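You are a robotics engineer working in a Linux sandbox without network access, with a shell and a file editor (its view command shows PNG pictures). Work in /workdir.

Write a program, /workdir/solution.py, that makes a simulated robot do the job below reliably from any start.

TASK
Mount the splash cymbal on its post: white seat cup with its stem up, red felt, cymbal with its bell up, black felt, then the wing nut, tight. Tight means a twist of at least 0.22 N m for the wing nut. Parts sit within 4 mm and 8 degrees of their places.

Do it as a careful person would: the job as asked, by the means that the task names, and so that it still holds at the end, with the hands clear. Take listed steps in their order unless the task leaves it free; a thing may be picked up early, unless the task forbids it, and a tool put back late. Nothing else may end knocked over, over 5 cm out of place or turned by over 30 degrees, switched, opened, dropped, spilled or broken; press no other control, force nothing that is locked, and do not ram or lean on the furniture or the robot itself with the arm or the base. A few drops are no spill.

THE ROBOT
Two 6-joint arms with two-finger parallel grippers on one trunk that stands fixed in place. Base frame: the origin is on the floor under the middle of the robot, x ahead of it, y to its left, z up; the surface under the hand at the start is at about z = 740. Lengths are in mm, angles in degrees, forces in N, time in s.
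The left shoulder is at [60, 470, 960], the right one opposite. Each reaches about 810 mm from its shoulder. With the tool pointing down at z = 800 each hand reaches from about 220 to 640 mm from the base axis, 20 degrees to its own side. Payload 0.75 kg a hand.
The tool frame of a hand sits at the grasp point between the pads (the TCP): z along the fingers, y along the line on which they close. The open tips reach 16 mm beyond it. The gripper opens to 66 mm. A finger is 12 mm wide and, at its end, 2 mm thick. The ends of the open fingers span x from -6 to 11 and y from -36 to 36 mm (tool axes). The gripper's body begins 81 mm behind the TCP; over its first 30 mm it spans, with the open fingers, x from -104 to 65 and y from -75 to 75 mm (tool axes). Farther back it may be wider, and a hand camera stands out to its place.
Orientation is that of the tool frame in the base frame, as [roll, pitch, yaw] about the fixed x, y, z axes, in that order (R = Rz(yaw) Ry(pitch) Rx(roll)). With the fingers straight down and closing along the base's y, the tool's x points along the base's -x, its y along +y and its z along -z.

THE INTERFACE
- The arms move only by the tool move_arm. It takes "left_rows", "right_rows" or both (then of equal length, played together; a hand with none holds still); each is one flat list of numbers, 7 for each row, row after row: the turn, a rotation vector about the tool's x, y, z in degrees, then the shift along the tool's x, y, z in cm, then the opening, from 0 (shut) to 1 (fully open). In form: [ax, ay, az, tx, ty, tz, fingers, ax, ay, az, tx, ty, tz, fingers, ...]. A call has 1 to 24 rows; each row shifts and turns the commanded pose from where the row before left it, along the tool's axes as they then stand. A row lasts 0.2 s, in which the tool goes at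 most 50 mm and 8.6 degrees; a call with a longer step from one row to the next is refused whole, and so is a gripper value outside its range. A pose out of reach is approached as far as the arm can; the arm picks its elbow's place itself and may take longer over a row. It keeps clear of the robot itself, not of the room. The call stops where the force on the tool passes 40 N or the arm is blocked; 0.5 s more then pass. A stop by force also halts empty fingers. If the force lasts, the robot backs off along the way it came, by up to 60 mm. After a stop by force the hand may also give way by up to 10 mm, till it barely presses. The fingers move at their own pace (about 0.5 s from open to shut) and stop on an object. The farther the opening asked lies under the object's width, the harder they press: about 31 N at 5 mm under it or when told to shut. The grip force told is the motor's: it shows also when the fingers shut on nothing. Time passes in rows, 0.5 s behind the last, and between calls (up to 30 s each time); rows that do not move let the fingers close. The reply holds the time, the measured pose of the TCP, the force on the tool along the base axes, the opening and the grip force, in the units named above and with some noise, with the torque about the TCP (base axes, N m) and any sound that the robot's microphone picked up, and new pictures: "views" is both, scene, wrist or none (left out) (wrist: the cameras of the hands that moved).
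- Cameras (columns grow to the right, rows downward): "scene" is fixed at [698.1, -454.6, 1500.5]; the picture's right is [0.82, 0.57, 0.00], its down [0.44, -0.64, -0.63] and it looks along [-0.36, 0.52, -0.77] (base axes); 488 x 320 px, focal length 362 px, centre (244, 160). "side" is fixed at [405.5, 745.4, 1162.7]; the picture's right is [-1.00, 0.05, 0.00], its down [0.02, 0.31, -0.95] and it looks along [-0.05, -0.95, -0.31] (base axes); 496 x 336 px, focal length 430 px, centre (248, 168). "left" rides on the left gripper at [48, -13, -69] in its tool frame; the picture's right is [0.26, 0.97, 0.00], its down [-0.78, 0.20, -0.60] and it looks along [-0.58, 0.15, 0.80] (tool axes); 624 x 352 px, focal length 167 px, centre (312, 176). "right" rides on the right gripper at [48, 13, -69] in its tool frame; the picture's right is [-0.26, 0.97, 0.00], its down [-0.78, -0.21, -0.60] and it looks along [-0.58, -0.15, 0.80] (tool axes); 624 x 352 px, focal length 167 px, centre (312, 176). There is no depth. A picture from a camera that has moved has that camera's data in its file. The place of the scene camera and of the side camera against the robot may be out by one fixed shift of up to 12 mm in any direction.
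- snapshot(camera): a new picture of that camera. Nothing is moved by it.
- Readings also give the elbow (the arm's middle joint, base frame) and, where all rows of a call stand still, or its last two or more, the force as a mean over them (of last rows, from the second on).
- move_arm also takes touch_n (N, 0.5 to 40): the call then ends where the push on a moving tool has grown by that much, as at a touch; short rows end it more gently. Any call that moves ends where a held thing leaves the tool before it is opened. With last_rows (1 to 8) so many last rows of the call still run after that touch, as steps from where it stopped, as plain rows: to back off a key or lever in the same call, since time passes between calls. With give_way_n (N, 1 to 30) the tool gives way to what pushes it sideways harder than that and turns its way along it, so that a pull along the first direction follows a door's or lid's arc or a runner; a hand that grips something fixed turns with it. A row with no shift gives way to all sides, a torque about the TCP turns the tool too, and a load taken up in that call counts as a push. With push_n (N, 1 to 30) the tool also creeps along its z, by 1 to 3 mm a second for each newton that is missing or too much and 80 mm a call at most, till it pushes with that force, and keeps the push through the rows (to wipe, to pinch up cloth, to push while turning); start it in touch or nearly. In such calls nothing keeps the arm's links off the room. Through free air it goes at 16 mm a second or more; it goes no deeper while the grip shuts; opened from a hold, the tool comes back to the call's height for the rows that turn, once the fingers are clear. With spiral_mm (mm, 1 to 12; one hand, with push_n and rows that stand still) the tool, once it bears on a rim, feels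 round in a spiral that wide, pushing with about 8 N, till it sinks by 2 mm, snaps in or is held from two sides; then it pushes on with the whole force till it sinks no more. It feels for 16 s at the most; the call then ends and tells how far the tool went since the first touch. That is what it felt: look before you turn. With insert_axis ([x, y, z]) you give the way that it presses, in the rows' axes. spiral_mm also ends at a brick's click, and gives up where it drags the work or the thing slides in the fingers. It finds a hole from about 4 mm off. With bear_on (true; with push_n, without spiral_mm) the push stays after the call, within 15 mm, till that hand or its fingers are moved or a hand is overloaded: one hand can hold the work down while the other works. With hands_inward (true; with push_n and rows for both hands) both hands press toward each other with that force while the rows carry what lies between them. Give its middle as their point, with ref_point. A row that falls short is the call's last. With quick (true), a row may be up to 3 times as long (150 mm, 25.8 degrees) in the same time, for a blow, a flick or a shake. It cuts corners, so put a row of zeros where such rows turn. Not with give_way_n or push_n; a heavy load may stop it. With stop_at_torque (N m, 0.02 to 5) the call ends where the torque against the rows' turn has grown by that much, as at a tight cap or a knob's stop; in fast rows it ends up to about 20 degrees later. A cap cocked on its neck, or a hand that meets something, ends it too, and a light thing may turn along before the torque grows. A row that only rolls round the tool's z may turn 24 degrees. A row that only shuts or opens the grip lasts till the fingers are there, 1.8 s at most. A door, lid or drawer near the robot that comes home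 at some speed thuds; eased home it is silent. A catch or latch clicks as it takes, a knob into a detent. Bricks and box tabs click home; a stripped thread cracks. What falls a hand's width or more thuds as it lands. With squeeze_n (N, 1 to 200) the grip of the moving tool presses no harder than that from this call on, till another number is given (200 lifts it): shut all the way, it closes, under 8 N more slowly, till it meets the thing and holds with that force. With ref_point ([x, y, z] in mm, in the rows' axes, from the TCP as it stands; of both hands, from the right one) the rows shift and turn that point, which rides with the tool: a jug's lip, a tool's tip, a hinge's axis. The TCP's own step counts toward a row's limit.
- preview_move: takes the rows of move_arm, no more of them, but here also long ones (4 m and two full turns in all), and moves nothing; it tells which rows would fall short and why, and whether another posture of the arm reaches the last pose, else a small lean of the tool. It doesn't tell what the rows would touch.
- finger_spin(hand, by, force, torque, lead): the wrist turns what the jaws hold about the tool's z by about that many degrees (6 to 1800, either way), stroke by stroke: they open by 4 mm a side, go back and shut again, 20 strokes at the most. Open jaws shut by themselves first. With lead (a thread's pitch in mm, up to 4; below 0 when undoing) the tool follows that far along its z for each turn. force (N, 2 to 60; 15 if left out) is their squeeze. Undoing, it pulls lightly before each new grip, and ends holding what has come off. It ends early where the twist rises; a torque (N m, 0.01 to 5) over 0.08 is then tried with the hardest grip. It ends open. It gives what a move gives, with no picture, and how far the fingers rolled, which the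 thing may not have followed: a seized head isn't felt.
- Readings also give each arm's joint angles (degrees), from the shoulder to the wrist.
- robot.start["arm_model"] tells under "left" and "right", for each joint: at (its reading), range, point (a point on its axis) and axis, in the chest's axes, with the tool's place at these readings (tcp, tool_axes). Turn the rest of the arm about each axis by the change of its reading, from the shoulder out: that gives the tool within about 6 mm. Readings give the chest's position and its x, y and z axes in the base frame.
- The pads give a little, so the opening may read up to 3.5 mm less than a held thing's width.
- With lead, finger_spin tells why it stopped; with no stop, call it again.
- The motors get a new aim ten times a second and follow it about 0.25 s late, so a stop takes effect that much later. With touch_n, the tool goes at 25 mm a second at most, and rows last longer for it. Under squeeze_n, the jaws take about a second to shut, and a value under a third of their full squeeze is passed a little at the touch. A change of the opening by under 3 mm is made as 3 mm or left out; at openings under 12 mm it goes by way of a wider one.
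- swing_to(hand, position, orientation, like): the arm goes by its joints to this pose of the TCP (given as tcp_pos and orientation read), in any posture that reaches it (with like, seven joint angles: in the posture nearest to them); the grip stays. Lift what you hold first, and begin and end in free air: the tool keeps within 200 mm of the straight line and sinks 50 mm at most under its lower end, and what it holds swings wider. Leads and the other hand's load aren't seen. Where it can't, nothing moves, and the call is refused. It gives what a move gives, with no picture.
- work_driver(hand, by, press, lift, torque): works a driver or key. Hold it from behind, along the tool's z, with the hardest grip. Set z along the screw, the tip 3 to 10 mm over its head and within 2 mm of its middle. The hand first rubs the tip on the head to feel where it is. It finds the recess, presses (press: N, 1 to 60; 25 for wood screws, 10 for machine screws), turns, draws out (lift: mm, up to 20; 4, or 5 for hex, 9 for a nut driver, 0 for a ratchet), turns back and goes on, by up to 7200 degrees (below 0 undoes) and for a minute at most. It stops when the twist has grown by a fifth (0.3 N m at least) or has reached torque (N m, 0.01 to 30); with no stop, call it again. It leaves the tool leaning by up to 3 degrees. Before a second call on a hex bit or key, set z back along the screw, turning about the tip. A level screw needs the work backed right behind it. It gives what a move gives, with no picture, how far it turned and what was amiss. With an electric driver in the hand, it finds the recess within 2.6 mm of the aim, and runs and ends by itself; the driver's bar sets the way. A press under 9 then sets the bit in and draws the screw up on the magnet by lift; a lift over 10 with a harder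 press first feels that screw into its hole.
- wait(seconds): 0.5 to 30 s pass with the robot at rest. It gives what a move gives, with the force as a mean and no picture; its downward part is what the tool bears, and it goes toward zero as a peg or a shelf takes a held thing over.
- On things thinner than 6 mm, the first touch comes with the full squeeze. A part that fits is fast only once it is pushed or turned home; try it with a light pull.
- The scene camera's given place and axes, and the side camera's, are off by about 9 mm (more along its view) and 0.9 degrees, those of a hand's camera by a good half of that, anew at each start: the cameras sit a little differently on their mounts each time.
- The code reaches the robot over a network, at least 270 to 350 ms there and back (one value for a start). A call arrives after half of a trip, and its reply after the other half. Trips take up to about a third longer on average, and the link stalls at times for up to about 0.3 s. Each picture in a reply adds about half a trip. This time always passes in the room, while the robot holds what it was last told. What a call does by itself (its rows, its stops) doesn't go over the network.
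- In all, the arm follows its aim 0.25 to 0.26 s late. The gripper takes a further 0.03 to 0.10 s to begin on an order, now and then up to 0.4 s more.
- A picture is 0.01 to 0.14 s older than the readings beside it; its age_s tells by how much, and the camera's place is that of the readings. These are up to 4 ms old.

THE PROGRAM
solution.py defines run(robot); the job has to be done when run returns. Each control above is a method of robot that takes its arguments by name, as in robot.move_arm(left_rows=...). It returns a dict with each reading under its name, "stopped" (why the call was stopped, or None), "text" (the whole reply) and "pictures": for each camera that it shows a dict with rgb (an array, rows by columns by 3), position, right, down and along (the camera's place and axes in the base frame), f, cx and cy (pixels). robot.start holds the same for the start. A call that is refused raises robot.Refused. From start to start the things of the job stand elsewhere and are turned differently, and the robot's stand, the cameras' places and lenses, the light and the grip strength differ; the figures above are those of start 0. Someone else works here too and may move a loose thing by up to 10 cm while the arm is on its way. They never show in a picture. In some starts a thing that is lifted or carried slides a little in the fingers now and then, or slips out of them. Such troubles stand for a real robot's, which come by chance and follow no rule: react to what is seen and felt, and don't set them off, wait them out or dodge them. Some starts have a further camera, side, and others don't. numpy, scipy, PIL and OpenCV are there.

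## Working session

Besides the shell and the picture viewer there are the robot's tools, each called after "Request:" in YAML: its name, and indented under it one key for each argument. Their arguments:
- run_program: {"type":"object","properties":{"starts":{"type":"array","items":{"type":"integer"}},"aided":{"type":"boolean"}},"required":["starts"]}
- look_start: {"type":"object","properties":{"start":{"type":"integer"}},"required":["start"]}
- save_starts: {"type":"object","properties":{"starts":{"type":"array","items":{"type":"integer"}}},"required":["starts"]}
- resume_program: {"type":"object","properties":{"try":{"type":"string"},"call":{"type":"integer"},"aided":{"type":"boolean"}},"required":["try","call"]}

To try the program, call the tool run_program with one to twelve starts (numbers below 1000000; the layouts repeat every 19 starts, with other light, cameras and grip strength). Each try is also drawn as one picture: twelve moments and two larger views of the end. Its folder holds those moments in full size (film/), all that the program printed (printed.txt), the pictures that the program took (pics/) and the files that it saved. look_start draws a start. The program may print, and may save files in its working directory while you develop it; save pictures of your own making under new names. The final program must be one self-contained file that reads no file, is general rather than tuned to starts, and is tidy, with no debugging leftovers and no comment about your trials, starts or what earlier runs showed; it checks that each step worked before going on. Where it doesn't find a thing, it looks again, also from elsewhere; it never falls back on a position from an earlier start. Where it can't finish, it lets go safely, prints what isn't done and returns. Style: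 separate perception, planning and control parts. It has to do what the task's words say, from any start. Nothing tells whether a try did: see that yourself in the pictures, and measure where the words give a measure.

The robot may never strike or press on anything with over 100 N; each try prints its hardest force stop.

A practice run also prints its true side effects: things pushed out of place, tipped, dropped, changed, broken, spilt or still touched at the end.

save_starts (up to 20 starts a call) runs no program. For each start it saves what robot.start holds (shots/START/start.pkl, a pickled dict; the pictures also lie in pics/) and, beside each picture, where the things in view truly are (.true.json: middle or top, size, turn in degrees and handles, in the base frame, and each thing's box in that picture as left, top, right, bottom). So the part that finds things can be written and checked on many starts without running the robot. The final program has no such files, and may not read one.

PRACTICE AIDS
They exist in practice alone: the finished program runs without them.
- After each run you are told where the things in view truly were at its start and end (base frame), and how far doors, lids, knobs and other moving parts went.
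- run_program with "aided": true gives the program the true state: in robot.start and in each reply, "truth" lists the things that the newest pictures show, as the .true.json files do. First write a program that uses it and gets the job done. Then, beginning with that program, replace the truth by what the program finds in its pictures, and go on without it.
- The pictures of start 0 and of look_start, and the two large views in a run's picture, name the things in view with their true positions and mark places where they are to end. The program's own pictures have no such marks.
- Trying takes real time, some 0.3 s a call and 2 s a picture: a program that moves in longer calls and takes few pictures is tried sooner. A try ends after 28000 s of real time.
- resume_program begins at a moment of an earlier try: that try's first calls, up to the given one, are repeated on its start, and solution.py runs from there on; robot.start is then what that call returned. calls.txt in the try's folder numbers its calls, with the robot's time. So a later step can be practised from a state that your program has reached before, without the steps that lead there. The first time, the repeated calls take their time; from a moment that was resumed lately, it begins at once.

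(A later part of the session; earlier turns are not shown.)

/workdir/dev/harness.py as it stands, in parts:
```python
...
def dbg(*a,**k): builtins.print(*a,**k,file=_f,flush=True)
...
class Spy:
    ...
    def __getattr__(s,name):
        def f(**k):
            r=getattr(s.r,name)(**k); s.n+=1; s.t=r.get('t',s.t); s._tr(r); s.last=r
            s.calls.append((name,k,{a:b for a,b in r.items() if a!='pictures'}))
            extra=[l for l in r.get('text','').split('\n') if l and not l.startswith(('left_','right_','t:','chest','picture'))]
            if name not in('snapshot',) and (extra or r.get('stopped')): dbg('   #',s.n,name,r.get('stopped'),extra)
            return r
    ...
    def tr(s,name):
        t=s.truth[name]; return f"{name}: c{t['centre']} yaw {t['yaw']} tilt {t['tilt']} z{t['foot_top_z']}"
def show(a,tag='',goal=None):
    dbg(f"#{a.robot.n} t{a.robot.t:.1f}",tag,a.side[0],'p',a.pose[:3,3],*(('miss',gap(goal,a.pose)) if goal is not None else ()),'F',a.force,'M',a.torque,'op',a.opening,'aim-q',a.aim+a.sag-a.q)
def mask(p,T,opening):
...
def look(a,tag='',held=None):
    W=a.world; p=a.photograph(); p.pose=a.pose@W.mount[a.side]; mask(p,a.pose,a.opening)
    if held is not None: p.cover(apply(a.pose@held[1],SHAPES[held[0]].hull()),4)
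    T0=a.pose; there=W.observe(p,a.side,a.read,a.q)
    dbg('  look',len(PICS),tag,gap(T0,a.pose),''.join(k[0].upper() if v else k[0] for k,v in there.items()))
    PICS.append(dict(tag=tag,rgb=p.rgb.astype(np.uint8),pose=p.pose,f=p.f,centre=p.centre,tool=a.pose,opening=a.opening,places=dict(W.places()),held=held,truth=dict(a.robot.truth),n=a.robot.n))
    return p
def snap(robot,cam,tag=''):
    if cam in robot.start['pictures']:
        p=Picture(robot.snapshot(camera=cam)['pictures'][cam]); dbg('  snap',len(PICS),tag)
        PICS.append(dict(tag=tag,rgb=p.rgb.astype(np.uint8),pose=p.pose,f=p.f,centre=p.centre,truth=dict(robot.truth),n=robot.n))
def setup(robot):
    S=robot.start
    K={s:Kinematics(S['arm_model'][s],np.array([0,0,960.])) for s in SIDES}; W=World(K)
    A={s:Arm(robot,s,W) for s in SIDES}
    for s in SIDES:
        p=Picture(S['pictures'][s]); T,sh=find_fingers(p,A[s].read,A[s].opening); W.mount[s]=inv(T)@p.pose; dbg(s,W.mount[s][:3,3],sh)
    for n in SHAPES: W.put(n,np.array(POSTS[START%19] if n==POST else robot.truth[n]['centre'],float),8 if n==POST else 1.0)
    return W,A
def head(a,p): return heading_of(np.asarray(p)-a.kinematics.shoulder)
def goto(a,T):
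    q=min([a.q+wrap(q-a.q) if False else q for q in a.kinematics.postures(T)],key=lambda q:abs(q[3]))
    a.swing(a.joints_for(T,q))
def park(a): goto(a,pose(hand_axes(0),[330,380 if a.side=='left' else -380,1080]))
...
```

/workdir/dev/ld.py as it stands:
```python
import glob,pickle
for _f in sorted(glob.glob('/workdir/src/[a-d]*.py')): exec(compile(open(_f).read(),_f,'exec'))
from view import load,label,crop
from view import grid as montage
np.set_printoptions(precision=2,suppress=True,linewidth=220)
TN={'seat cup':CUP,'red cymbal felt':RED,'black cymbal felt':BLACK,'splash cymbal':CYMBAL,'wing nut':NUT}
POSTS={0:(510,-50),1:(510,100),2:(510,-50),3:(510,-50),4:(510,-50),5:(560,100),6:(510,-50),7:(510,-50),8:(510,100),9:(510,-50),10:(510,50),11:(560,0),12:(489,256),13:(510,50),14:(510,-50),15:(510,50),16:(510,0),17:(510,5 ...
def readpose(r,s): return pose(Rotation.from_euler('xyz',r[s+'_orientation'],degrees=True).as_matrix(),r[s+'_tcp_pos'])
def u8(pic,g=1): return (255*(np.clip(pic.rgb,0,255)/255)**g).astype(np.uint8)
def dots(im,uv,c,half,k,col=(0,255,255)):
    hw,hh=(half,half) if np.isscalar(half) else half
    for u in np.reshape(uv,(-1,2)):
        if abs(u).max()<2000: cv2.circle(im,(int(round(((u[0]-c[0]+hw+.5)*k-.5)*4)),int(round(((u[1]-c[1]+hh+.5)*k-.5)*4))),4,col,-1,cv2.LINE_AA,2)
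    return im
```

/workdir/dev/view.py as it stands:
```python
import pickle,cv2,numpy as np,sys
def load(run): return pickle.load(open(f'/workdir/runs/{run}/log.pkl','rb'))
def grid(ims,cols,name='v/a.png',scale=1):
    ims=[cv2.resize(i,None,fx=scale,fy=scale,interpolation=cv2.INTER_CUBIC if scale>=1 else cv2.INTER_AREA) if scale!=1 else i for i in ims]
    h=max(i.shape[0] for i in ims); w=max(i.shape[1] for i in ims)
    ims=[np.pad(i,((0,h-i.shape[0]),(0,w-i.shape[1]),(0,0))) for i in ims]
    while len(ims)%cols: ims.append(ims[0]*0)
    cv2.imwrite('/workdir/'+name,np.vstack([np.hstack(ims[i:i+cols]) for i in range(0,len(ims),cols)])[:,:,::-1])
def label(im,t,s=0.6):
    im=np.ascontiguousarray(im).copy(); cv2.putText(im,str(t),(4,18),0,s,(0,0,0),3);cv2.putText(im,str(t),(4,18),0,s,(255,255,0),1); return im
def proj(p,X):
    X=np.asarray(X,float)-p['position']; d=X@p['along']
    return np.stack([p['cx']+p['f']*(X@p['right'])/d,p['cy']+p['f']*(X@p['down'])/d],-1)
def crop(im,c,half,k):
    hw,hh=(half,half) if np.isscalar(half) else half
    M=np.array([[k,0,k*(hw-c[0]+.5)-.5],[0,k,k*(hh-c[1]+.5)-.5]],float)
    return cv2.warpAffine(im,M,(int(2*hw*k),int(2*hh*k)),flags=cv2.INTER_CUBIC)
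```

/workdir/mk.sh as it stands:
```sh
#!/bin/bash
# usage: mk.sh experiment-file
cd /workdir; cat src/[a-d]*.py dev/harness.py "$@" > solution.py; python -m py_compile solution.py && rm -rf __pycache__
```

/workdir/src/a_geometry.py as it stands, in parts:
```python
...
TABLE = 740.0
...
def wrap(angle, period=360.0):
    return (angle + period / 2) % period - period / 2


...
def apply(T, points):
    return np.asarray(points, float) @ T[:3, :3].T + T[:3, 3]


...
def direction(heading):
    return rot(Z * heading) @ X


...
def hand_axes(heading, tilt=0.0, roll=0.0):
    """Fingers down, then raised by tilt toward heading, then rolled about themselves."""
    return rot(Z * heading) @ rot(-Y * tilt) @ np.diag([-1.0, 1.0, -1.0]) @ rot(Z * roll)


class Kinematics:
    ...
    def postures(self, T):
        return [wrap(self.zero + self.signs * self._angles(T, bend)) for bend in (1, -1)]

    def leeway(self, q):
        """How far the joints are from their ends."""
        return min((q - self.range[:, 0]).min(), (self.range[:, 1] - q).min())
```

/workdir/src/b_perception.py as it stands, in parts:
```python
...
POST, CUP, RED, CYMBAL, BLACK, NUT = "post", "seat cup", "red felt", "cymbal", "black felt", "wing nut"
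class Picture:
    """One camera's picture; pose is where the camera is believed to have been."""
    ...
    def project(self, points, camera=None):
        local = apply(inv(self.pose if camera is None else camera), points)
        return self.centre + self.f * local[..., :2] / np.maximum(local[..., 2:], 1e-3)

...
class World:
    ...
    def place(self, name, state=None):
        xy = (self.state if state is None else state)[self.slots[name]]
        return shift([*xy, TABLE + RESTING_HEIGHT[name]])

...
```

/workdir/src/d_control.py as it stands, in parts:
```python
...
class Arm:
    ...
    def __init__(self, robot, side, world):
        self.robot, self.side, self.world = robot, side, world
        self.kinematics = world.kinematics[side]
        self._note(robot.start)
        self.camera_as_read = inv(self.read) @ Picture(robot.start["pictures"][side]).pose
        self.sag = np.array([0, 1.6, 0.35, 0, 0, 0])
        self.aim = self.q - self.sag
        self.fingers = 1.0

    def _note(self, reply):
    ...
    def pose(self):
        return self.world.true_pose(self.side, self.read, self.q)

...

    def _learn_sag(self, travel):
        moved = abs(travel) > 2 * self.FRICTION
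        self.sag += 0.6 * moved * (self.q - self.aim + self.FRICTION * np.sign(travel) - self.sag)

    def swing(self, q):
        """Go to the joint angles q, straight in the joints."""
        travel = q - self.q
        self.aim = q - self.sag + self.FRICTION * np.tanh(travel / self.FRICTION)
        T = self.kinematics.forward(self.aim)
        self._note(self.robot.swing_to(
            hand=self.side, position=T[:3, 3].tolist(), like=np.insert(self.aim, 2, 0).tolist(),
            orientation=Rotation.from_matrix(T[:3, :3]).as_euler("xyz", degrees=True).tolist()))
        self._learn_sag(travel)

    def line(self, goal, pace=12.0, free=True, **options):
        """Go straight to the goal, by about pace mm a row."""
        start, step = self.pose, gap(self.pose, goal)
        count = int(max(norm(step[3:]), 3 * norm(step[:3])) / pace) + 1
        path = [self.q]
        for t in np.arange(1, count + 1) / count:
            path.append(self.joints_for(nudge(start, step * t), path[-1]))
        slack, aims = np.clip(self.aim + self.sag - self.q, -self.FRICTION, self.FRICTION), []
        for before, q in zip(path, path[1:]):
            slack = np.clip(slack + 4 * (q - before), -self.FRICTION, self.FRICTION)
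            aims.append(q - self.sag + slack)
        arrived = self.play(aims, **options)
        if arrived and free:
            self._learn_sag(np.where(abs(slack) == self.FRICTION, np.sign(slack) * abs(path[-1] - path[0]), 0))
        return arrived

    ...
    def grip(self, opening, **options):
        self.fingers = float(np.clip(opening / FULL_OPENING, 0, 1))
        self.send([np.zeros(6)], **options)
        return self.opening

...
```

```bash
cd /workdir; cat runs/009_start10/dev.txt
```

```text
left [ 48.99 -19.99 -68.86] 0.9782608695652174
right [ 51.6   16.57 -71.42] 0.9456521739130435
#2 t3.5 view l p [ 349.7  149.7 1005. ] miss [-0.29 -0.13 -0.   -0.3  -0.3   5.  ] F [ 3.3 -3.6  1.5] M [ 0.05  0.07 -0.02] op 66.1 aim-q [-0.12 -0.86  0.54 -0.04 -0.41 -0.25]
  look 0  [-1.82 -1.67  0.95 -6.32 -5.    1.36] BCPS
#4 t5.7 view l p [398.13 100.96 949.02] miss [-0.14  0.08 -0.06 -1.87  0.96 -0.98] F [-3.6  2.8 -1.3] M [-0.04 -0.07  0.01] op 66.1 aim-q [-0.13  1.16 -0.68  0.01  0.39 -0.22]
  look 1  [-0.03 -0.02  0.02  0.4   0.8  -1.93] BCPS
#6 t7.8 view l p [388.59 235.36 935.7 ] miss [-0.1  -0.43  0.04  2.59 -1.64  1.7 ] F [ 3.4 -3.  -0.4] M [-0.05 -0.06  0.  ] op 66.1 aim-q [-0.14 -1.07  0.59 -0.13  0.19  0.08]
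  look 2  [0.06 0.41 0.21 0.33 0.71 0.47] CP
#8 t9.9 view l p [385.68 236.71 884.87] miss [ 0.01  0.05 -0.11 -0.32 -0.29  0.87] F [ 4.7 -2.5 -0.3] M [ 0.03  0.05 -0.02] op 66.1 aim-q [ 0.1  -0.85  0.38  0.02 -0.29 -0.04]
  look 3  [ 0.04 -0.09  0.09 -0.65 -0.16 -0.06] CP
   # 10 move_arm None ["left joints allow a turn about the tool's z of: [170.0, -170.0]"]
#10 t12.5 above l p [388.13 236.74 835.74] miss [-0.17 -0.2   0.35  0.01  0.15 -0.26] F [-2.9  1.9  0.5] M [-0.08 -0.05  0.04] op 66.1 aim-q [-0.09  1.05 -0.46 -0.23  0.36 -0.05]
#10 t12.5 settled l p [388.13 236.74 835.74] miss [-0.17 -0.2   0.35  0.01  0.15 -0.26] F [-2.9  1.9  0.5] M [-0.08 -0.05  0.04] op 66.1 aim-q [-0.09  1.05 -0.46 -0.23  0.36 -0.05]
  look 4  [-0.01 -0.02 -0.09  0.6   0.13 -1.15] CP
   # 12 move_arm None ["left joints allow a turn about the tool's z of: [170.0, -170.0]"]
#12 t14.9 down l p [389.5  236.47 817.94] miss [ 0.09  0.11 -0.04  1.28 -0.1  -0.06] F [ 1.2 -0.3  1.3] M [0.08 0.09 0.01] op 66.1 aim-q [ 0.21  0.76  0.51 -0.05 -0.32 -0.14]
  look 5  [-0.03 -0.   -0.01  0.06 -0.04 -0.1 ] CP
   # 14 move_arm None ["left joints allow a turn about the tool's z of: [170.0, -170.0]"]
#14 t17.0 down l p [388.2  237.24 809.9 ] miss [-0.05 -0.05 -0.05 -0.03  0.64 -0.1 ] F [0.1 0.1 2.4] M [ 0.07  0.08 -0.03] op 66.1 aim-q [ 0.2   1.08  0.18 -0.15 -0.04  0.39]
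  look 6  [ 0.01  0.04  0.03 -0.07  0.03  0.07] CP
   # 16 move_arm None ["left joints allow a turn about the tool's z of: [170.0, -170.0]"]
#16 t19.2 grip l p [391.99 234.14 819.86] F [-0.9  0.  21.2] M [0.19 0.1  0.03] op 6.4 aim-q [ 0.13  2.29  0.45 -0.1  -0.01 -0.01]
  look 7  [-0.   -0.   -0.01 -0.01  0.    0.05] 
cymbal: c[386.0, 235.0, 794.0] yaw -112.0 tilt 0 z[784.0, 804.0]
   # 18 move_arm None ["left joints allow a turn about the tool's z of: [170.0, -170.0]"]
#18 t21.1 lift l p [387.57 237.34 819.67] miss [ 0.15  0.09 -0.03 -0.65  0.77 -1.33] F [-3.9  1.8 -1.4] M [-0.04 -0.08  0.03] op 6.7 aim-q [ 0.12  0.91 -0.51 -0.11  0.24 -0.19]
  look 8  [-0.   -0.   -0.01 -0.    0.    0.04] 
cymbal: c[382.0, 239.0, 794.0] yaw -114.0 tilt 0 z[784.0, 804.0]
   # 20 move_arm None ["left joints allow a turn about the tool's z of: [170.0, -170.0]"]
#20 t23.8 lift l p [385.61 238.92 831.68] miss [ 0.68  0.67  0.25 -2.61  2.35 -4.32] F [-0.6  0.9 -4.7] M [-0.03 -0.11 -0.03] op 6.7 aim-q [ 0.1  -1.45 -0.45  0.05  0.11 -0.15]
  look 9  [-0.   -0.   -0.01 -0.    0.    0.04] 
cymbal: c[379.0, 241.0, 807.0] yaw -113.0 tilt 1 z[796.0, 817.0]
   # 22 move_arm stopped in row 6 (left hand): the held thing left the tool; the commanded pose is now the measured one ["left joints allow a turn about the tool's z of: [170.0, -170.0]", 'stopped in row 6 (left hand): the held thing left the tool; the commanded pose is now the measured one']
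#22 t26.2 lift l p [385.95 238.01 844.67] miss [  0.43   0.35   0.24  -2.27   1.44 -11.33] F [ 0.   0.1 -2.6] M [-0.03 -0.08 -0.02] op 0.0 aim-q [0. 0. 0. 0. 0. 0.]
  look 10  [-0.   -0.   -0.   -0.    0.    0.03] 
cymbal: c[385.0, 240.0, 794.0] yaw -117.0 tilt 0 z[784.0, 804.0]
#24 t32.7 wait l p [386.15 238.13 845.11] F [-0.2  0.  -0.1] M [ 0.   -0.04 -0.02] op 0.0 aim-q [ 0.08  0.02  0.05 -0.11 -0.08  0.14]
  look 11  [-0.   -0.   -0.   -0.    0.    0.01] 
cymbal: c[385.0, 240.0, 794.0] yaw -117.0 tilt 0 z[784.0, 804.0]
#26 t39.2 wait l p [386.16 238.33 845.01] F [-0.2  0.   0.8] M [ 0.   -0.02 -0.01] op 0.0 aim-q [ 0.1   0.03  0.02 -0.11 -0.05  0.16]
  look 12  [-0. -0. -0. -0.  0.  0.] 
cymbal: c[385.0, 240.0, 794.0] yaw -117.0 tilt 0 z[784.0, 804.0]
#28 t45.7 wait l p [386.16 238.34 845.12] F [-0.5  1.3 -0.8] M [ 0.   -0.08 -0.02] op 0.0 aim-q [ 0.15  0.04  0.02 -0.23 -0.07  0.17]
  look 13  [-0. -0. -0. -0.  0.  0.] 
cymbal: c[385.0, 240.0, 794.0] yaw -117.0 tilt 0 z[784.0, 804.0]
  snap 14 
   # 31 move_arm stopped in row 12 (left hand): the force on the tool passed its limit at 43 N (the readings are from after the stop); the commanded pose is now the measured one ["left joints allow a turn about the tool's z of: [170.0, -170.0]", 'stops so far: 1, the hardest at 43 N', 'stopped in row 12 (left hand): the force on the tool passed its limit at 43 N (the readings are from after the stop); the commanded pose is now the measured one']
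#31 t50.5 back l p [389.46 236.06 825.48] miss [-0.58 -0.75 -0.44  1.24 -0.52 15.48] F [-1.9  0.8  4.8] M [-0.06 -0.02  0.02] op 0.0 aim-q [0. 0. 0. 0. 0. 0.]
  look 15  [-0.   -0.   -0.01 -0.    0.    0.04] 
cymbal: c[388.0, 238.0, 794.0] yaw -117.0 tilt 0 z[784.0, 804.0]
   # 33 move_arm None ["left joints allow a turn about the tool's z of: [170.0, -170.0]", 'stops so far: 1, the hardest at 43 N']
   # 34 move_arm None ["left joints allow a turn about the tool's z of: [170.0, -170.0]", 'stops so far: 1, the hardest at 43 N']
  look 16  [ 0.02 -0.04  0.02  0.01  0.08  0.06] P
cymbal: c[388.0, 238.0, 794.0] yaw -117.0 tilt 0 z[784.0, 804.0]
   # 36 move_arm None ["left joints allow a turn about the tool's z of: [170.0, -170.0]", 'stops so far: 1, the hardest at 43 N']
   # 37 move_arm None ["left joints allow a turn about the tool's z of: [170.0, -170.0]", 'stops so far: 1, the hardest at 43 N']
   # 38 move_arm None ["left joints allow a turn about the tool's z of: [170.0, -170.0]", 'stops so far: 1, the hardest at 43 N']
#38 t63.4 pre l p [330.31  49.29 802.11] miss [ 0.15  0.18  0.04  0.31 -0.71  2.11] F [ 1.6 -0.1  1.4] M [0.08 0.01 0.02] op 0.0 aim-q [-0.11  0.97  0.59  0.13 -0.5  -0.25]
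  look 17  [-0.01  0.02 -0.03 -0.03 -0.05  0.08] 
   # 40 move_arm None ["left joints allow a turn about the tool's z of: [170.0, -170.0]", 'stops so far: 1, the hardest at 43 N']
#40 t65.2 press l p [330.32  49.74 794.42] F [ 0.5 -0.4  0.8] M [0.09 0.05 0.02] op 0.0 aim-q [-0.09  0.74  0.65  0.18 -0.55 -0.24]
   # 41 move_arm None ["left joints allow a turn about the tool's z of: [170.0, -170.0]", 'stops so far: 1, the hardest at 43 N']
#41 t66.2 press l p [330.56  48.75 789.07] F [ 1.3 -1.2  1.8] M [ 0.09  0.07 -0.01] op 0.0 aim-q [-0.05  1.01  0.29 -0.04  0.12 -0.08]
   # 42 move_arm None ["left joints allow a turn about the tool's z of: [170.0, -170.0]", 'stops so far: 1, the hardest at 43 N']
#42 t67.3 press l p [330.59  48.95 783.74] F [ 0.9 -0.2  1.6] M [0.1  0.05 0.01] op 0.0 aim-q [-0.04  1.11  0.26 -0.    0.04 -0.07]
   # 43 move_arm None ["left joints allow a turn about the tool's z of: [170.0, -170.0]", 'stops so far: 1, the hardest at 43 N']
#43 t68.3 press l p [330.62  49.15 777.52] F [ 0.9 -1.3  0.9] M [ 0.12 -0.01 -0.01] op 0.0 aim-q [-0.03  1.17  0.08  0.03  0.23 -0.06]
   # 44 move_arm None ["left joints allow a turn about the tool's z of: [170.0, -170.0]", 'stops so far: 1, the hardest at 43 N']
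#44 t69.4 press l p [330.44  49.25 771.78] F [ 0.8 -0.3  2. ] M [ 0.09  0.02 -0.03] op 0.0 aim-q [-0.05  1.17  0.15  0.07  0.04 -0.08]
   # 45 move_arm None ["left joints allow a turn about the tool's z of: [170.0, -170.0]", 'stops so far: 1, the hardest at 43 N']
#45 t70.5 press l p [330.57  49.35 766.06] F [ 0.3 -1.   1.9] M [ 0.11  0.01 -0.03] op 0.0 aim-q [-0.04  1.27  0.03  0.1   0.15 -0.07]
   # 46 move_arm None ["left joints allow a turn about the tool's z of: [170.0, -170.0]", 'stops so far: 1, the hardest at 43 N']
#46 t71.6 press l p [330.5   49.66 758.61] F [ 0.7 -0.5  1.2] M [0.08 0.01 0.01] op 0.0 aim-q [-0.04  1.1   0.05  0.14  0.18 -0.07]
   # 47 move_arm None ["left joints allow a turn about the tool's z of: [170.0, -170.0]", 'stops so far: 1, the hardest at 43 N']
#47 t72.7 press l p [330.52  49.96 755.9 ] F [-0.2  1.7 11.2] M [ 0.21  0.14 -0.01] op 0.0 aim-q [-0.02  1.57 -0.15  0.18 -0.01 -0.05]
   # 48 move_arm None ["left joints allow a turn about the tool's z of: [170.0, -170.0]", 'stops so far: 1, the hardest at 43 N']
#48 t73.8 press l p [330.62  49.86 755.9 ] F [-3.9  4.9 20.7] M [0.36 0.21 0.  ] op 0.0 aim-q [-0.02  2.24 -0.13  0.22 -0.71 -0.06]
   # 49 move_arm None ["left joints allow a turn about the tool's z of: [170.0, -170.0]", 'stops so far: 1, the hardest at 43 N']
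#49 t74.9 press l p [330.72  49.86 755.92] F [-7.7 11.5 29.1] M [ 0.5   0.3  -0.01] op 0.0 aim-q [-0.02  3.   -0.28  0.25 -1.23 -0.06]
   # 50 move_arm stopped in row 1 (left hand): the force on the tool passed its limit at 42 N (the readings are from after the stop); the commanded pose is now the measured one ["left joints allow a turn about the tool's z of: [170.0, -170.0]", 'stops so far: 2, the hardest at 43 N', 'stopped in row 1 (left hand): the force on the tool passed its limit at 42 N (the readings are from after the stop); the commanded pose is now the measured one']
#50 t76.3 press l p [329.08  48.64 755.9 ] F [ 0.  -0.2  0.2] M [0.   0.04 0.03] op 0.0 aim-q [0. 0. 0. 0. 0. 0.]
   # 51 move_arm None ["left joints allow a turn about the tool's z of: [170.0, -170.0]", 'stops so far: 2, the hardest at 43 N']
#51 t77.4 press l p [329.99  49.15 755.81] F [-1.5  2.   6.9] M [0.21 0.14 0.01] op 0.0 aim-q [ 0.11  0.7  -0.06  0.04 -0.56  0.11]
   # 52 move_arm None ["left joints allow a turn about the tool's z of: [170.0, -170.0]", 'stops so far: 2, the hardest at 43 N']
#52 t78.5 press l p [330.1   49.15 755.83] F [-4.2  7.2 17.8] M [ 0.36  0.23 -0.02] op 0.0 aim-q [ 0.12  1.43 -0.16  0.07 -1.1   0.11]
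   # 53 move_arm None ["left joints allow a turn about the tool's z of: [170.0, -170.0]", 'stops so far: 2, the hardest at 43 N']
#53 t79.6 press l p [330.2   49.15 755.83] F [-7.5 12.7 26.5] M [0.51 0.31 0.05] op 0.0 aim-q [ 0.12  2.11 -0.16  0.11 -1.8   0.11]
   # 54 move_arm None ["left joints allow a turn about the tool's z of: [170.0, -170.0]", 'stops so far: 2, the hardest at 43 N']
#54 t80.7 unpress l p [330.2   49.15 755.84] F [-7.5 10.  20.3] M [0.33 0.17 0.01] op 0.0 aim-q [ 0.12  1.48 -0.27  0.14 -0.98  0.12]
   # 55 move_arm None ["left joints allow a turn about the tool's z of: [170.0, -170.0]", 'stops so far: 2, the hardest at 43 N']
#55 t81.8 unpress l p [330.1   49.25 755.83] F [-3.6  3.8 11. ] M [0.09 0.04 0.01] op 0.0 aim-q [ 0.11  0.77 -0.21  0.17 -0.45  0.12]
   # 56 move_arm None ["left joints allow a turn about the tool's z of: [170.0, -170.0]", 'stops so far: 2, the hardest at 43 N']
#56 t82.9 unpress l p [329.91  49.25 755.83] F [0.9 0.  0.4] M [0.01 0.   0.02] op 0.0 aim-q [ 0.12  0.13 -0.28  0.08  0.24  0.22]
   # 57 move_arm None ["left joints allow a turn about the tool's z of: [170.0, -170.0]", 'stops so far: 2, the hardest at 43 N']
#57 t84.1 unpress l p [329.42  50.86 755.76] F [ 0.3  0.1 -2. ] M [-0.08 -0.07  0.01] op 0.0 aim-q [ 0.2  -0.55 -0.29  0.02  0.41  0.35]
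   # 58 move_arm None ["left joints allow a turn about the tool's z of: [170.0, -170.0]", 'stops so far: 2, the hardest at 43 N']
#58 t85.1 unpress l p [328.11  52.87 756.17] F [-0.3 -0.1 -1.6] M [-0.07 -0.08 -0.04] op 0.0 aim-q [ 0.19 -1.16 -0.36  0.08  0.36  0.33]
   # 59 move_arm None ["left joints allow a turn about the tool's z of: [170.0, -170.0]", 'stops so far: 2, the hardest at 43 N']
#59 t86.2 unpress l p [327.21  54.17 758.01] F [-0.1  1.6 -2.1] M [-0.07 -0.07 -0.01] op 0.0 aim-q [ 0.22 -1.6  -0.41  0.03  0.34  0.4 ]
   # 60 move_arm None ["left joints allow a turn about the tool's z of: [170.0, -170.0]", 'stops so far: 2, the hardest at 43 N']
#60 t87.3 unpress l p [327.69  53.57 763.86] F [-1.3  1.6 -1.6] M [-0.05 -0.09  0.  ] op 0.0 aim-q [ 0.22 -1.63 -0.39  0.05  0.43  0.42]
   # 61 move_arm None ["left joints allow a turn about the tool's z of: [170.0, -170.0]", 'stops so far: 2, the hardest at 43 N']
#61 t88.4 unpress l p [327.96  53.36 770.91] F [ 0.6  0.3 -3.5] M [-0.09 -0.04  0.  ] op 0.0 aim-q [ 0.23 -1.45 -0.51  0.08  0.46  0.44]
   # 62 move_arm None ["left joints allow a turn about the tool's z of: [170.0, -170.0]", 'stops so far: 2, the hardest at 43 N']
#62 t89.5 unpress l p [327.33  53.76 776.11] F [-0.1 -0.4 -2. ] M [-0.08 -0.05 -0.02] op 0.0 aim-q [ 0.19 -1.48 -0.63  0.12  0.39  0.4 ]
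   # 63 move_arm None ["left joints allow a turn about the tool's z of: [170.0, -170.0]", 'stops so far: 2, the hardest at 43 N']
#63 t90.6 unpress l p [327.6   52.86 782.66] F [ 0.4  1.1 -2.6] M [-0.05 -0.1  -0.02] op 0.0 aim-q [ 0.16 -1.46 -0.56  0.15  0.38  0.38]
   # 64 move_arm None ["left joints allow a turn about the tool's z of: [170.0, -170.0]", 'stops so far: 2, the hardest at 43 N']
#64 t91.7 unpress l p [327.3   52.38 787.86] F [ 0.2  0.3 -2.8] M [-0.07 -0.08 -0.03] op 0.0 aim-q [ 0.25 -1.65 -0.36 -0.26  0.14  0.48]
   # 65 move_arm None ["left joints allow a turn about the tool's z of: [170.0, -170.0]", 'stops so far: 2, the hardest at 43 N']
#65 t92.8 unpress l p [327.48  52.38 794.8 ] F [ 0.3  0.5 -2.2] M [-0.1 -0.1  0. ] op 0.0 aim-q [ 0.27 -1.51 -0.43 -0.23  0.05  0.39]
   # 66 move_arm None ["left joints allow a turn about the tool's z of: [170.0, -170.0]", 'stops so far: 2, the hardest at 43 N']
#66 t93.9 unpress l p [327.94  51.69 801.04] F [ 0.1  1.  -2.5] M [-0.05 -0.11 -0.01] op 0.0 aim-q [ 0.27 -1.58 -0.25 -0.19 -0.08  0.48]
   # 67 move_arm None ["left joints allow a turn about the tool's z of: [170.0, -170.0]", 'stops so far: 2, the hardest at 43 N']
#67 t95.0 unpress l p [328.22  51.49 806.68] F [-0.6  1.  -2.5] M [-0.08 -0.11 -0.01] op 0.0 aim-q [ 0.28 -1.54 -0.39 -0.16  0.11  0.5 ]
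   # 68 move_arm None ["left joints allow a turn about the tool's z of: [170.0, -170.0]", 'stops so far: 2, the hardest at 43 N']
#68 t96.5 pre l p [331.62  51.25 779.79] F [ 0.4 -1.1  0.2] M [0.08 0.07 0.04] op 0.0 aim-q [ 0.22  0.97  0.39 -0.24 -0.27  0.43]
   # 69 move_arm stopped in row 8 (left hand): the force on the tool changed by as much as was asked; the commanded pose now lies on the row's line, as far along as the tool got ["left joints allow a turn about the tool's z of: [170.0, -170.0]", 'stops so far: 2, the hardest at 43 N', "stopped in row 8 (left hand): the force on the tool changed by as much as was asked; the commanded pose now lies on the row's line, as far along as the tool got"]
#69 t99.0 touch l p [331.01  52.25 755.64] F [-0.1  1.3  2.9] M [-0.07 -0.01  0.  ] op 0.0 aim-q [0. 0. 0. 0. 0. 0.]
   # 70 move_arm None ["left joints allow a turn about the tool's z of: [170.0, -170.0]", 'stops so far: 2, the hardest at 43 N']
#70 t100.5 after l p [330.91  52.25 755.64] F [-0.8 -0.1  1.2] M [-0.02  0.02  0.02] op 0.0 aim-q [-0.01  0.01 -0.02 -0.    0.01 -0.01]
   # 71 move_arm None ["left joints allow a turn about the tool's z of: [170.0, -170.0]", 'stops so far: 2, the hardest at 43 N']
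#71 t103.4 push l p [331.1   52.05 755.65] F [-3.1  3.1  5.2] M [-0.04 -0.01  0.  ] op 0.0 aim-q [-0.04  0.03 -0.05  0.11  0.13 -0.1 ]
   # 72 move_arm None ["left joints allow a turn about the tool's z of: [170.0, -170.0]", 'stops so far: 2, the hardest at 43 N']
#72 t104.9 after l p [331.1   52.05 755.65] F [-2.   2.   3.8] M [-0.03  0.06  0.01] op 0.0 aim-q [-0.04  0.03 -0.05  0.11  0.13 -0.1 ]
   # 73 move_arm None ["left joints allow a turn about the tool's z of: [170.0, -170.0]", 'stops so far: 2, the hardest at 43 N']
#73 t106.4 up30 l p [327.25  57.16 768.27] F [-0.7  1.2 -1.9] M [-0.08 -0.08  0.02] op 0.0 aim-q [-0.03  1.43 -0.05 -0.03 -3.09  0.08]
   # 74 move_arm None ["left joints allow a turn about the tool's z of: [170.0, -170.0]", 'stops so far: 2, the hardest at 43 N']
#74 t108.8 up l p [330.51  50.36 872.72] miss [ 0.37  0.13  0.07  0.51  0.36 22.72] F [ 0.3 -0.3 -2.8] M [-0.14 -0.03  0.  ] op 0.0 aim-q [ 0.16 -0.45  0.51 -0.06 -1.36  0.16]
```

```bash
cd /workdir; cat > dev/pv.py <<'E'
from ld import *
import sys
def PV(run):
    D=load(run); return D
class Pic(Picture):
    def __init__(s,e):
        Picture.__init__(s,dict(rgb=e['rgb'],f=e['f'],cx=e['centre'][0]+.5,cy=e['centre'][1]+.5,right=e['pose'][:3,0],down=e['pose'][:3,1],along=e['pose'][:3,2],position=e['pose'][:3,3])); s.e=e
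if __name__=='__main__':
    # run, indices, [cols] [zoom half-width]
    D=load(sys.argv[1]); idx=range(len(D['pics'])) if sys.argv[2]=='all' else eval('['+sys.argv[2]+']')
    cols=int(sys.argv[3]) if len(sys.argv)>3 else 3; half=int(sys.argv[4]) if len(sys.argv)>4 else 0
    ims=[]
    for i in idx:
        e=D['pics'][i]; p=Pic(e); im=u8(p,.75)
        if half and 'tool' in e:
            c=p.project(apply(e['tool'],[3,0,12])); k=(1860/cols)/(2*half); im=crop(im,c,(half,int(half*.75)),k)
        ims.append(label(im,f"{i} {e['tag']}"))
    montage(ims,cols)
E
cd dev; python pv.py 009_start10 5,6,7,9,10,14
```

```text
(no output)
```

View /workdir/v/a.png

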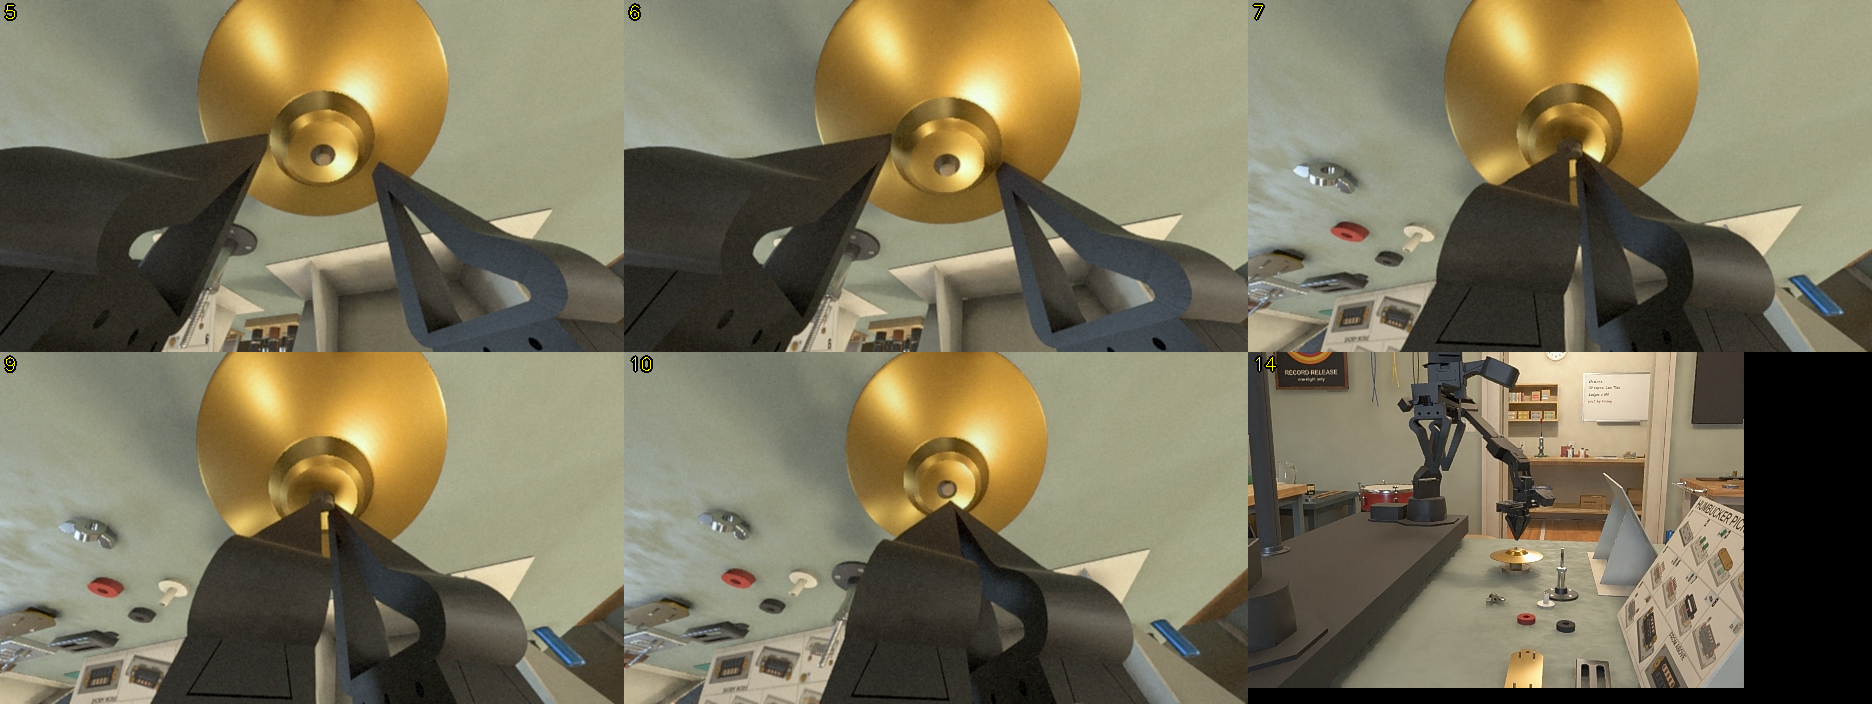

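```bash
cd /workdir; python - <<'E'
s=open('src/d_control.py').read()
s=s.replace('''                self.aim = self.q - self.sag
                return False''','''                self.aim = self.q.copy()
                return False''')
s=s.replace('''    def _learn_sag(self, travel):
        moved = abs(travel) > 2 * self.FRICTION
        self.sag += 0.6 * moved * (self.q - self.aim + self.FRICTION * np.sign(travel) - self.sag)
''','''    def _surprise(self, travel):
        """By how much the joints that have travelled freely stand beyond where they were expected."""
        return (abs(travel) > self.FRICTION) * (self.q - self.aim - self.sag + self.FRICTION * np.sign(travel))
''')
s=s.replace("        self._learn_sag(travel)\n","        self.sag += 0.5 * self._surprise(travel)\n")
s=s.replace("            self._learn_sag(np.where(abs(slack) == self.FRICTION, np.sign(slack) * abs(path[-1] - path[0]), 0))","            self.aim = self.aim + 0.6 * self._surprise(np.where(abs(slack) == self.FRICTION, 2 * slack, 0) * (abs(path[-1] - path[0]) > 0.3))")
open('src/d_control.py','w').write(s)
s=open('dev/harness.py').read()
s=s.replace("'t:','chest','picture'))]","'t:','chest','picture','left joints','right joints','stops so far','stopped in'))]")
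s=s.replace("'aim-q',a.aim+a.sag-a.q)","'aim-q',a.aim+a.sag-a.q,'sag',a.sag[1:3],'q',a.q.round())")
s=s.replace("    q=min([a.q+wrap(q-a.q) if False else q for q in a.kinematics.postures(T)],key=lambda q:abs(q[3]))","    q=min([q for q in a.kinematics.postures(T) if a.kinematics.leeway(q)>3],key=lambda q:abs(q[3]))")
open('dev/harness.py','w').write(s)
E
cat > dev/e6.py <<'E'
TIP=np.array([3.2,0,16])
def experiment(robot):
    W,A=setup(robot); l,r=A['left'],A['right']
    for p,t in (([400,-100,980],10),([430,50,950],20)):
        T=pose(hand_axes(head(r,p),t),p); goto(r,T); show(r,'view',T); look(r)
    park(r)
    c=W.place(CYMBAL)[:3,3]; h=head(l,c)
    for p,t in (([350,150,1000],10),(c+[0,0,100],10)):
        T=pose(hand_axes(head(l,p),t),p); goto(l,T); show(l,'view',T); look(l)
    R=hand_axes(h,0)
    at=lambda z: pose(R,np.r_[W.place(CYMBAL)[:2,3],TABLE+z]-R@TIP)
    l.line(at(70)); look(l)
    l.line(at(52),pace=3,free=False); show(l,'down',at(52))
    l.grip(45,squeeze_n=5); show(l,'grip5'); look(l)
    l.grip(45,squeeze_n=12); show(l,'grip12')
    l.line(at(62),pace=2); show(l,'lift',at(62)); look(l); dbg(robot.tr(CYMBAL))
    l.grip(66,squeeze_n=200); l.line(at(150)); look(l); dbg(robot.tr(CYMBAL))
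    # rim
    d=direction(-90); R=hand_axes(-90,90-13,-90); dbg('y axis',R[:,1],'x',R[:,0])
    at=lambda rad,z,R=R: pose(R,np.r_[W.place(CYMBAL)[:2,3],TABLE+z]-rad*d-R@TIP)
    l.grip(18)
    goto(l,at(110,160)); show(l,'hi',at(110,160)); look(l)
    l.line(at(100,70)); show(l,'pre',at(100,70)); look(l)
    l.line(at(90,46),pace=5); show(l,'pre',at(90,46)); look(l); snap(robot,'side')
    l.line(at(54,46),pace=5); show(l,'in',at(54,46)); look(l); dbg(robot.tr(CYMBAL))
    W.standing.discard(CYMBAL)
    goto(r,pose(hand_axes(60,35),[400,100,900])); look(r)
    l.grip(0,squeeze_n=6); show(l,'grip'); look(l); look(r); dbg(robot.tr(CYMBAL))
    l.line(at(54,70),pace=3); show(l,'lift',at(54,70)); look(l); look(r); dbg(robot.tr(CYMBAL))
    l.grip(0,squeeze_n=200); show(l,'grip'); look(l); dbg(robot.tr(CYMBAL))
    l.line(at(54,110),pace=5); show(l,'lift',at(54,110)); look(l); look(r); dbg(robot.tr(CYMBAL))
    T=at(54,120,hand_axes(-90,90,-90)); l.line(T,pace=5); show(l,'level',T); look(l); look(r); dbg(robot.tr(CYMBAL))
    for i in range(2):
        l._note(robot.wait(seconds=15)); show(l,'wait'); look(l); dbg(robot.tr(CYMBAL))
    snap(robot,'side')
E
./mk.sh dev/e6.py
```

```text
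(no output)
```

Request:
run_program:
  starts: [10]
  aided: true

```text
start 10: the program ran to its end; ended at 99 s after 51 calls; force stops 1, the hardest at 40 N; side effects: none; picture: runs/010_start10/film.png
truly, at the start (base frame, mm): seat cup middle [475.0, -29.0, 756.0], turned -168.0 degrees; red cymbal felt middle [437.0, -123.0, 746.0], turned 44.0 degrees; splash cymbal middle [386.0, 237.0, 794.0], turned -105.0 degrees; black cymbal felt middle [518.0, -148.0, 746.0], turned -63.0 degrees; wing nut middle [357.0, -26.0, 750.0], turned 26.0 degrees; cymbal rest middle [386.0, 237.0, 775.0], turned -105.0 degrees; brass base plate middle [450.0, -365.0, 761.0], turned -90.0 degrees; pickup cover middle [555.0, -365.0, 748.0], turned -93.0 degrees
truly, at the end (base frame, mm): seat cup middle [475.0, -29.0, 756.0], turned -168.0 degrees; red cymbal felt middle [437.0, -123.0, 746.0], turned 44.0 degrees; splash cymbal middle [387.0, 238.0, 794.0], turned -108.0 degrees; black cymbal felt middle [518.0, -148.0, 746.0], turned -63.0 degrees; wing nut middle [357.0, -26.0, 750.0], turned 26.0 degrees; cymbal rest middle [386.0, 237.0, 775.0], turned -105.0 degrees; amplifier leaflet middle [696.0, 270.0, 873.0], turned 90.0 degrees
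```

```bash
cd /workdir; cat runs/010_start10/dev.txt
```

```text
left [ 48.99 -19.99 -68.86] 0.9782608695652174
right [ 51.6   16.57 -71.42] 0.9456521739130435
#1 t1.8 view r p [ 399.  -100.2  983. ] miss [ 0.21 -0.06 -0.1  -1.   -0.2   3.  ] F [0.6 1.2 1.8] M [-0.11  0.05 -0.02] op 66.1 aim-q [-0.14  1.19  0.32 -0.01 -0.27 -0.32] sag [1.41 0.38] q [47. 22. 75.  0. 73.  0.]
  look 0  [-0.83 -1.77  1.4  -0.9   2.66  3.56] BcPRS
#3 t4.4 view r p [429.51  50.64 949.27] miss [-0.21  0.15  0.04 -0.49  0.64 -0.73] F [-4.9 -5.2 -1.3] M [ 0.1  -0.09  0.02] op 66.1 aim-q [ 0.08  0.72  0.14  0.21 -0.14  0.23] sag [ 1.69 -0.12] q [54. 52. 31.  2. 78.  0.]
  look 1  [-0.03 -0.25 -0.34 -1.01  1.41 -3.26] CPS
#6 t9.3 view l p [ 349.8  149.5 1003.7] miss [-0.22 -0.2   0.02 -0.2  -0.5   3.7 ] F [ 3.5 -3.8  1. ] M [ 0.04  0.06 -0.01] op 66.1 aim-q [-0.16 -0.87  0.52  0.08 -0.35 -0.3 ] sag [1.47 0.18] q [48.  8. 91.  0. 70.  0.]
  look 2  [-1.89 -1.77  0.95 -6.25 -4.55  0.87] BCPS
#8 t11.4 view l p [385.57 236.81 887.11] miss [-0.33 -0.54 -0.38 -0.02 -1.28  3.11] F [ 1.6 -0.6  1.8] M [ 0.04  0.03 -0.04] op 66.1 aim-q [-0.19  1.25  0.29  0.19 -0.08 -0.13] sag [1.22 0.24] q [ 35.  12. 110.   1.  50.  -3.]
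  look 3  [0.07 0.1  0.31 0.02 0.36 0.15] CP
  look 4  [ 0.05  0.23 -0.02  0.67  0.74 -1.7 ] CP
#12 t16.7 down l p [389.44 237.   809.21] miss [-0.05  0.    0.1   1.11  0.53  1.21] F [0.7 0.6 6.1] M [-0.01  0.19 -0.02] op 66.1 aim-q [ 0.29  1.07  0.52 -0.25 -0.41  0.35] sag [1.22 0.24] q [ 35.  26. 105.   0.  52.  -2.]
#13 t22.6 grip5 l p [388.7  236.16 809.51] F [-0.7  1.9 10.6] M [0.05 0.05 0.02] op 61.8 aim-q [-0.    1.18  0.4   0.11 -0.29 -0.17] sag [1.22 0.24] q [ 35.  26. 105.  -0.  52.  -2.]
  look 5  [-0.05  0.06  0.06 -0.37 -0.28 -0.07] CP
#15 t25.0 grip12 l p [388.53 235.78 809.76] F [ 0.4  0.7 14.3] M [0.09 0.05 0.12] op 60.0 aim-q [ 0.01  1.24  0.38  0.08 -0.23 -0.63] sag [1.22 0.24] q [ 35.  25. 105.  -0.  52.  -1.]
   # 16 move_arm stopped in row 5 (left hand): the held thing left the tool; the commanded pose is now the measured one []
#16 t26.7 lift l p [387.45 237.   817.06] miss [ 0.01  0.22  0.16 -0.88  0.5  -0.94] F [-0.9 -0.5 -2.7] M [-0.06 -0.06 -0.01] op 44.9 aim-q [ 0.11  1.22  0.24  0.01  0.02 -0.08] sag [1.22 0.24] q [ 35.  25. 105.   0.  53.  -2.]
  look 6  [-0.01  0.01 -0.01 -0.15 -0.09  0.26] C
cymbal: c[387.0, 238.0, 794.0] yaw -108.0 tilt 0 z[784.0, 804.0]
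  look 7  [ 0.01  0.08  0.22  0.03 -0.05  0.39] CP
cymbal: c[387.0, 238.0, 794.0] yaw -108.0 tilt 0 z[784.0, 804.0]
y axis [ 0.    0.22 -0.97] x [-1. -0. -0.]
#22 t35.5 hi l p [389.62 364.95 903.44] miss [ 0.37  0.    0.01  0.66  0.91 -0.16] F [1.1 0.3 0.9] M [0.11 0.   0.02] op 18.3 aim-q [-0.08  1.05  0.43  0.33  0.3  -0.38] sag [1.17 0.16] q [-15.  27. 120.  70.  88. -59.]
  look 8  [ 0.69 -0.17 -0.19 -1.01  0.71 -1.61] CPRS
#24 t38.8 pre l p [389.35 354.22 814.1 ] miss [0.23 0.03 0.29 0.3  0.11 0.5 ] F [-3.  -0.6  2.4] M [-0.06  0.03 -0.04] op 18.3 aim-q [ 0.13  1.11 -0.44  0.14 -0.08 -0.3 ] sag [1.17 0.16] q [-13.  42. 118.  73.  84. -71.]
  look 9  [ 0.14 -0.02 -0.09  0.46 -0.19  0.49] CRS
#26 t41.5 pre l p [390.45 348.05 797.34] miss [-0.   -0.15  0.12  1.4   4.02  7.74] F [-13.3   6.7  26. ] M [2.75 0.23 1.01] op 18.3 aim-q [ 0.37  1.53 -0.44  0.44 -0.37 -0.61] sag [1.17 0.16] q [-12.  46. 117.  75.  84. -73.]
  look 10  [ 0.11 -0.   -0.01 -0.05 -0.36  0.13] C
  snap 11 
   # 29 move_arm stopped in row 6 (left hand): the force on the tool passed its limit at 40 N (the readings are from after the stop); the commanded pose is now the measured one []
#29 t44.8 in l p [397.85 339.25 798.29] miss [-0.3  -0.46  2.29  8.78 31.26  8.69] F [-0.3 -0.7  0. ] M [0.09 0.01 0.05] op 18.3 aim-q [ 0.07  1.17  0.16 -0.13 -0.07  0.05] sag [1.17 0.16] q [-11.  46. 117.  78.  83. -74.]
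  look 12  [-0.12 -0.02  0.02  0.32  0.04 -0.53] CR
cymbal: c[387.0, 238.0, 794.0] yaw -108.0 tilt 0 z[784.0, 804.0]
  look 13  [-0.07  0.06  0.12 -0.09  0.59  0.23] P
#33 t50.2 grip l p [398.05 339.51 797.66] F [ 2.6 -0.6  1.6] M [ 0.1   0.   -0.15] op 0.0 aim-q [ 0.11  1.15  0.16 -0.1  -0.08  0.08] sag [1.17 0.16] q [-11.  46. 117.  78.  83. -74.]
  look 14  [-0.    0.   -0.   -0.01  0.    0.  ] bprs
  look 15  [-0.02  0.02 -0.    0.11  0.   -0.17] P
cymbal: c[387.0, 238.0, 794.0] yaw -108.0 tilt 0 z[784.0, 804.0]
#36 t55.0 lift l p [393.55 309.74 819.15] miss [ 0.43 -1.11  0.49  4.48  1.77  5.55] F [ 2.5  0.5 -2.4] M [-0.05  0.   -0.05] op 0.0 aim-q [ 0.2  -0.53  0.36  0.14 -0.05  0.2 ] sag [1.17 0.16] q [ -6.  41. 120.  81.  81. -72.]
  look 16  [-0.1   0.03 -0.03 -0.17  0.01  0.02] BPRS
  look 17  [-0.04  0.02  0.02  0.02  0.13  0.02] P
cymbal: c[387.0, 238.0, 794.0] yaw -108.0 tilt 0 z[784.0, 804.0]
#39 t57.3 grip l p [393.08 309.67 819.17] F [ 2.8  0.3 -2.4] M [-0.09 -0.01 -0.04] op 0.0 aim-q [ 0.18 -0.45  0.26  0.15  0.06  0.21] sag [1.17 0.16] q [ -6.  41. 120.  81.  81. -72.]
  look 18  [-0.02  0.    0.01  0.02  0.05 -0.03] BPRS
cymbal: c[387.0, 238.0, 794.0] yaw -108.0 tilt 0 z[784.0, 804.0]
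#41 t60.2 lift l p [389.58 308.95 855.82] miss [ 0.33 -0.65 -0.38  0.52  0.92  2.22] F [ 3.4  0.5 -2. ] M [ 0.11 -0.02  0.08] op 0.0 aim-q [ 0.21 -0.8   0.42  0.01  0.22  0.25] sag [1.17 0.16] q [ -5.  34. 122.  79.  82. -67.]
  look 19  [ 0.05  0.01 -0.02 -0.06  0.13  0.  ] BPRS
  look 20  [-0.02  0.02  0.02 -0.01  0.09  0.01] P
cymbal: c[387.0, 238.0, 794.0] yaw -108.0 tilt 0 z[784.0, 804.0]
#44 t64.1 level l p [389.52 308.24 860.01] miss [-0.12 -0.1  -0.18  0.47 -0.25  0.01] F [-2.7 -0.2  2.2] M [0.1  0.02 0.  ] op 0.0 aim-q [-0.16  0.94 -0.24  0.23  0.13 -0.26] sag [1.17 0.16] q [ -6.  42. 119.  84.  94. -72.]
  look 21  [ 0.01 -0.03 -0.02  0.08  0.06  0.13] BPRS
  look 22  [-0.02  0.02  0.   -0.    0.01  0.  ] P
cymbal: c[387.0, 238.0, 794.0] yaw -108.0 tilt 0 z[784.0, 804.0]
#47 t81.3 wait l p [391.31 308.59 859.64] F [-1.   0.1  1.7] M [0.08 0.02 0.01] op 0.0 aim-q [-0.14  0.63  0.15  0.09 -0.04 -0.15] sag [1.17 0.16] q [ -6.  42. 119.  84.  95. -72.]
  look 23  [-0.03  0.02 -0.   -0.04  0.11 -0.  ] BPRS
cymbal: c[387.0, 238.0, 794.0] yaw -108.0 tilt 0 z[784.0, 804.0]
#49 t97.8 wait l p [391.36 308.7  859.13] F [-0.8 -0.4  1.3] M [ 0.02  0.02 -0.01] op 0.0 aim-q [-0.14  0.49  0.15 -0.02 -0.09 -0.11] sag [1.17 0.16] q [ -6.  42. 119.  84.  95. -72.]
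  look 24  [-0.01  0.02 -0.01 -0.03  0.1  -0.03] BPRS
cymbal: c[387.0, 238.0, 794.0] yaw -108.0 tilt 0 z[784.0, 804.0]
  snap 25 
```

```bash
cd /workdir/dev; python - <<'E'
from pv import *
D=load('010_start10'); P=D['pics']
ims=[]
for i,j in ((11,10),(25,24)):
    p=Pic(P[i]); ims.append(crop(u8(p,.6),p.project(apply(P[j]['tool'],[0,0,-70])),(104,70),3))
for i in (13,20,22): ims.append(u8(Pic(P[i]),.6))
ims.append(u8(Pic(P[10]),.6))
montage(ims,3)
E
ls ../runs/010_start10/film
```

```text
00_0s.png
01_8s.png
02_14s.png
03_29s.png
04_36s.png
05_42s.png
06_48s.png
07_55s.png
08_60s.png
09_81s.png
10_98s.png
11_99s.png
```

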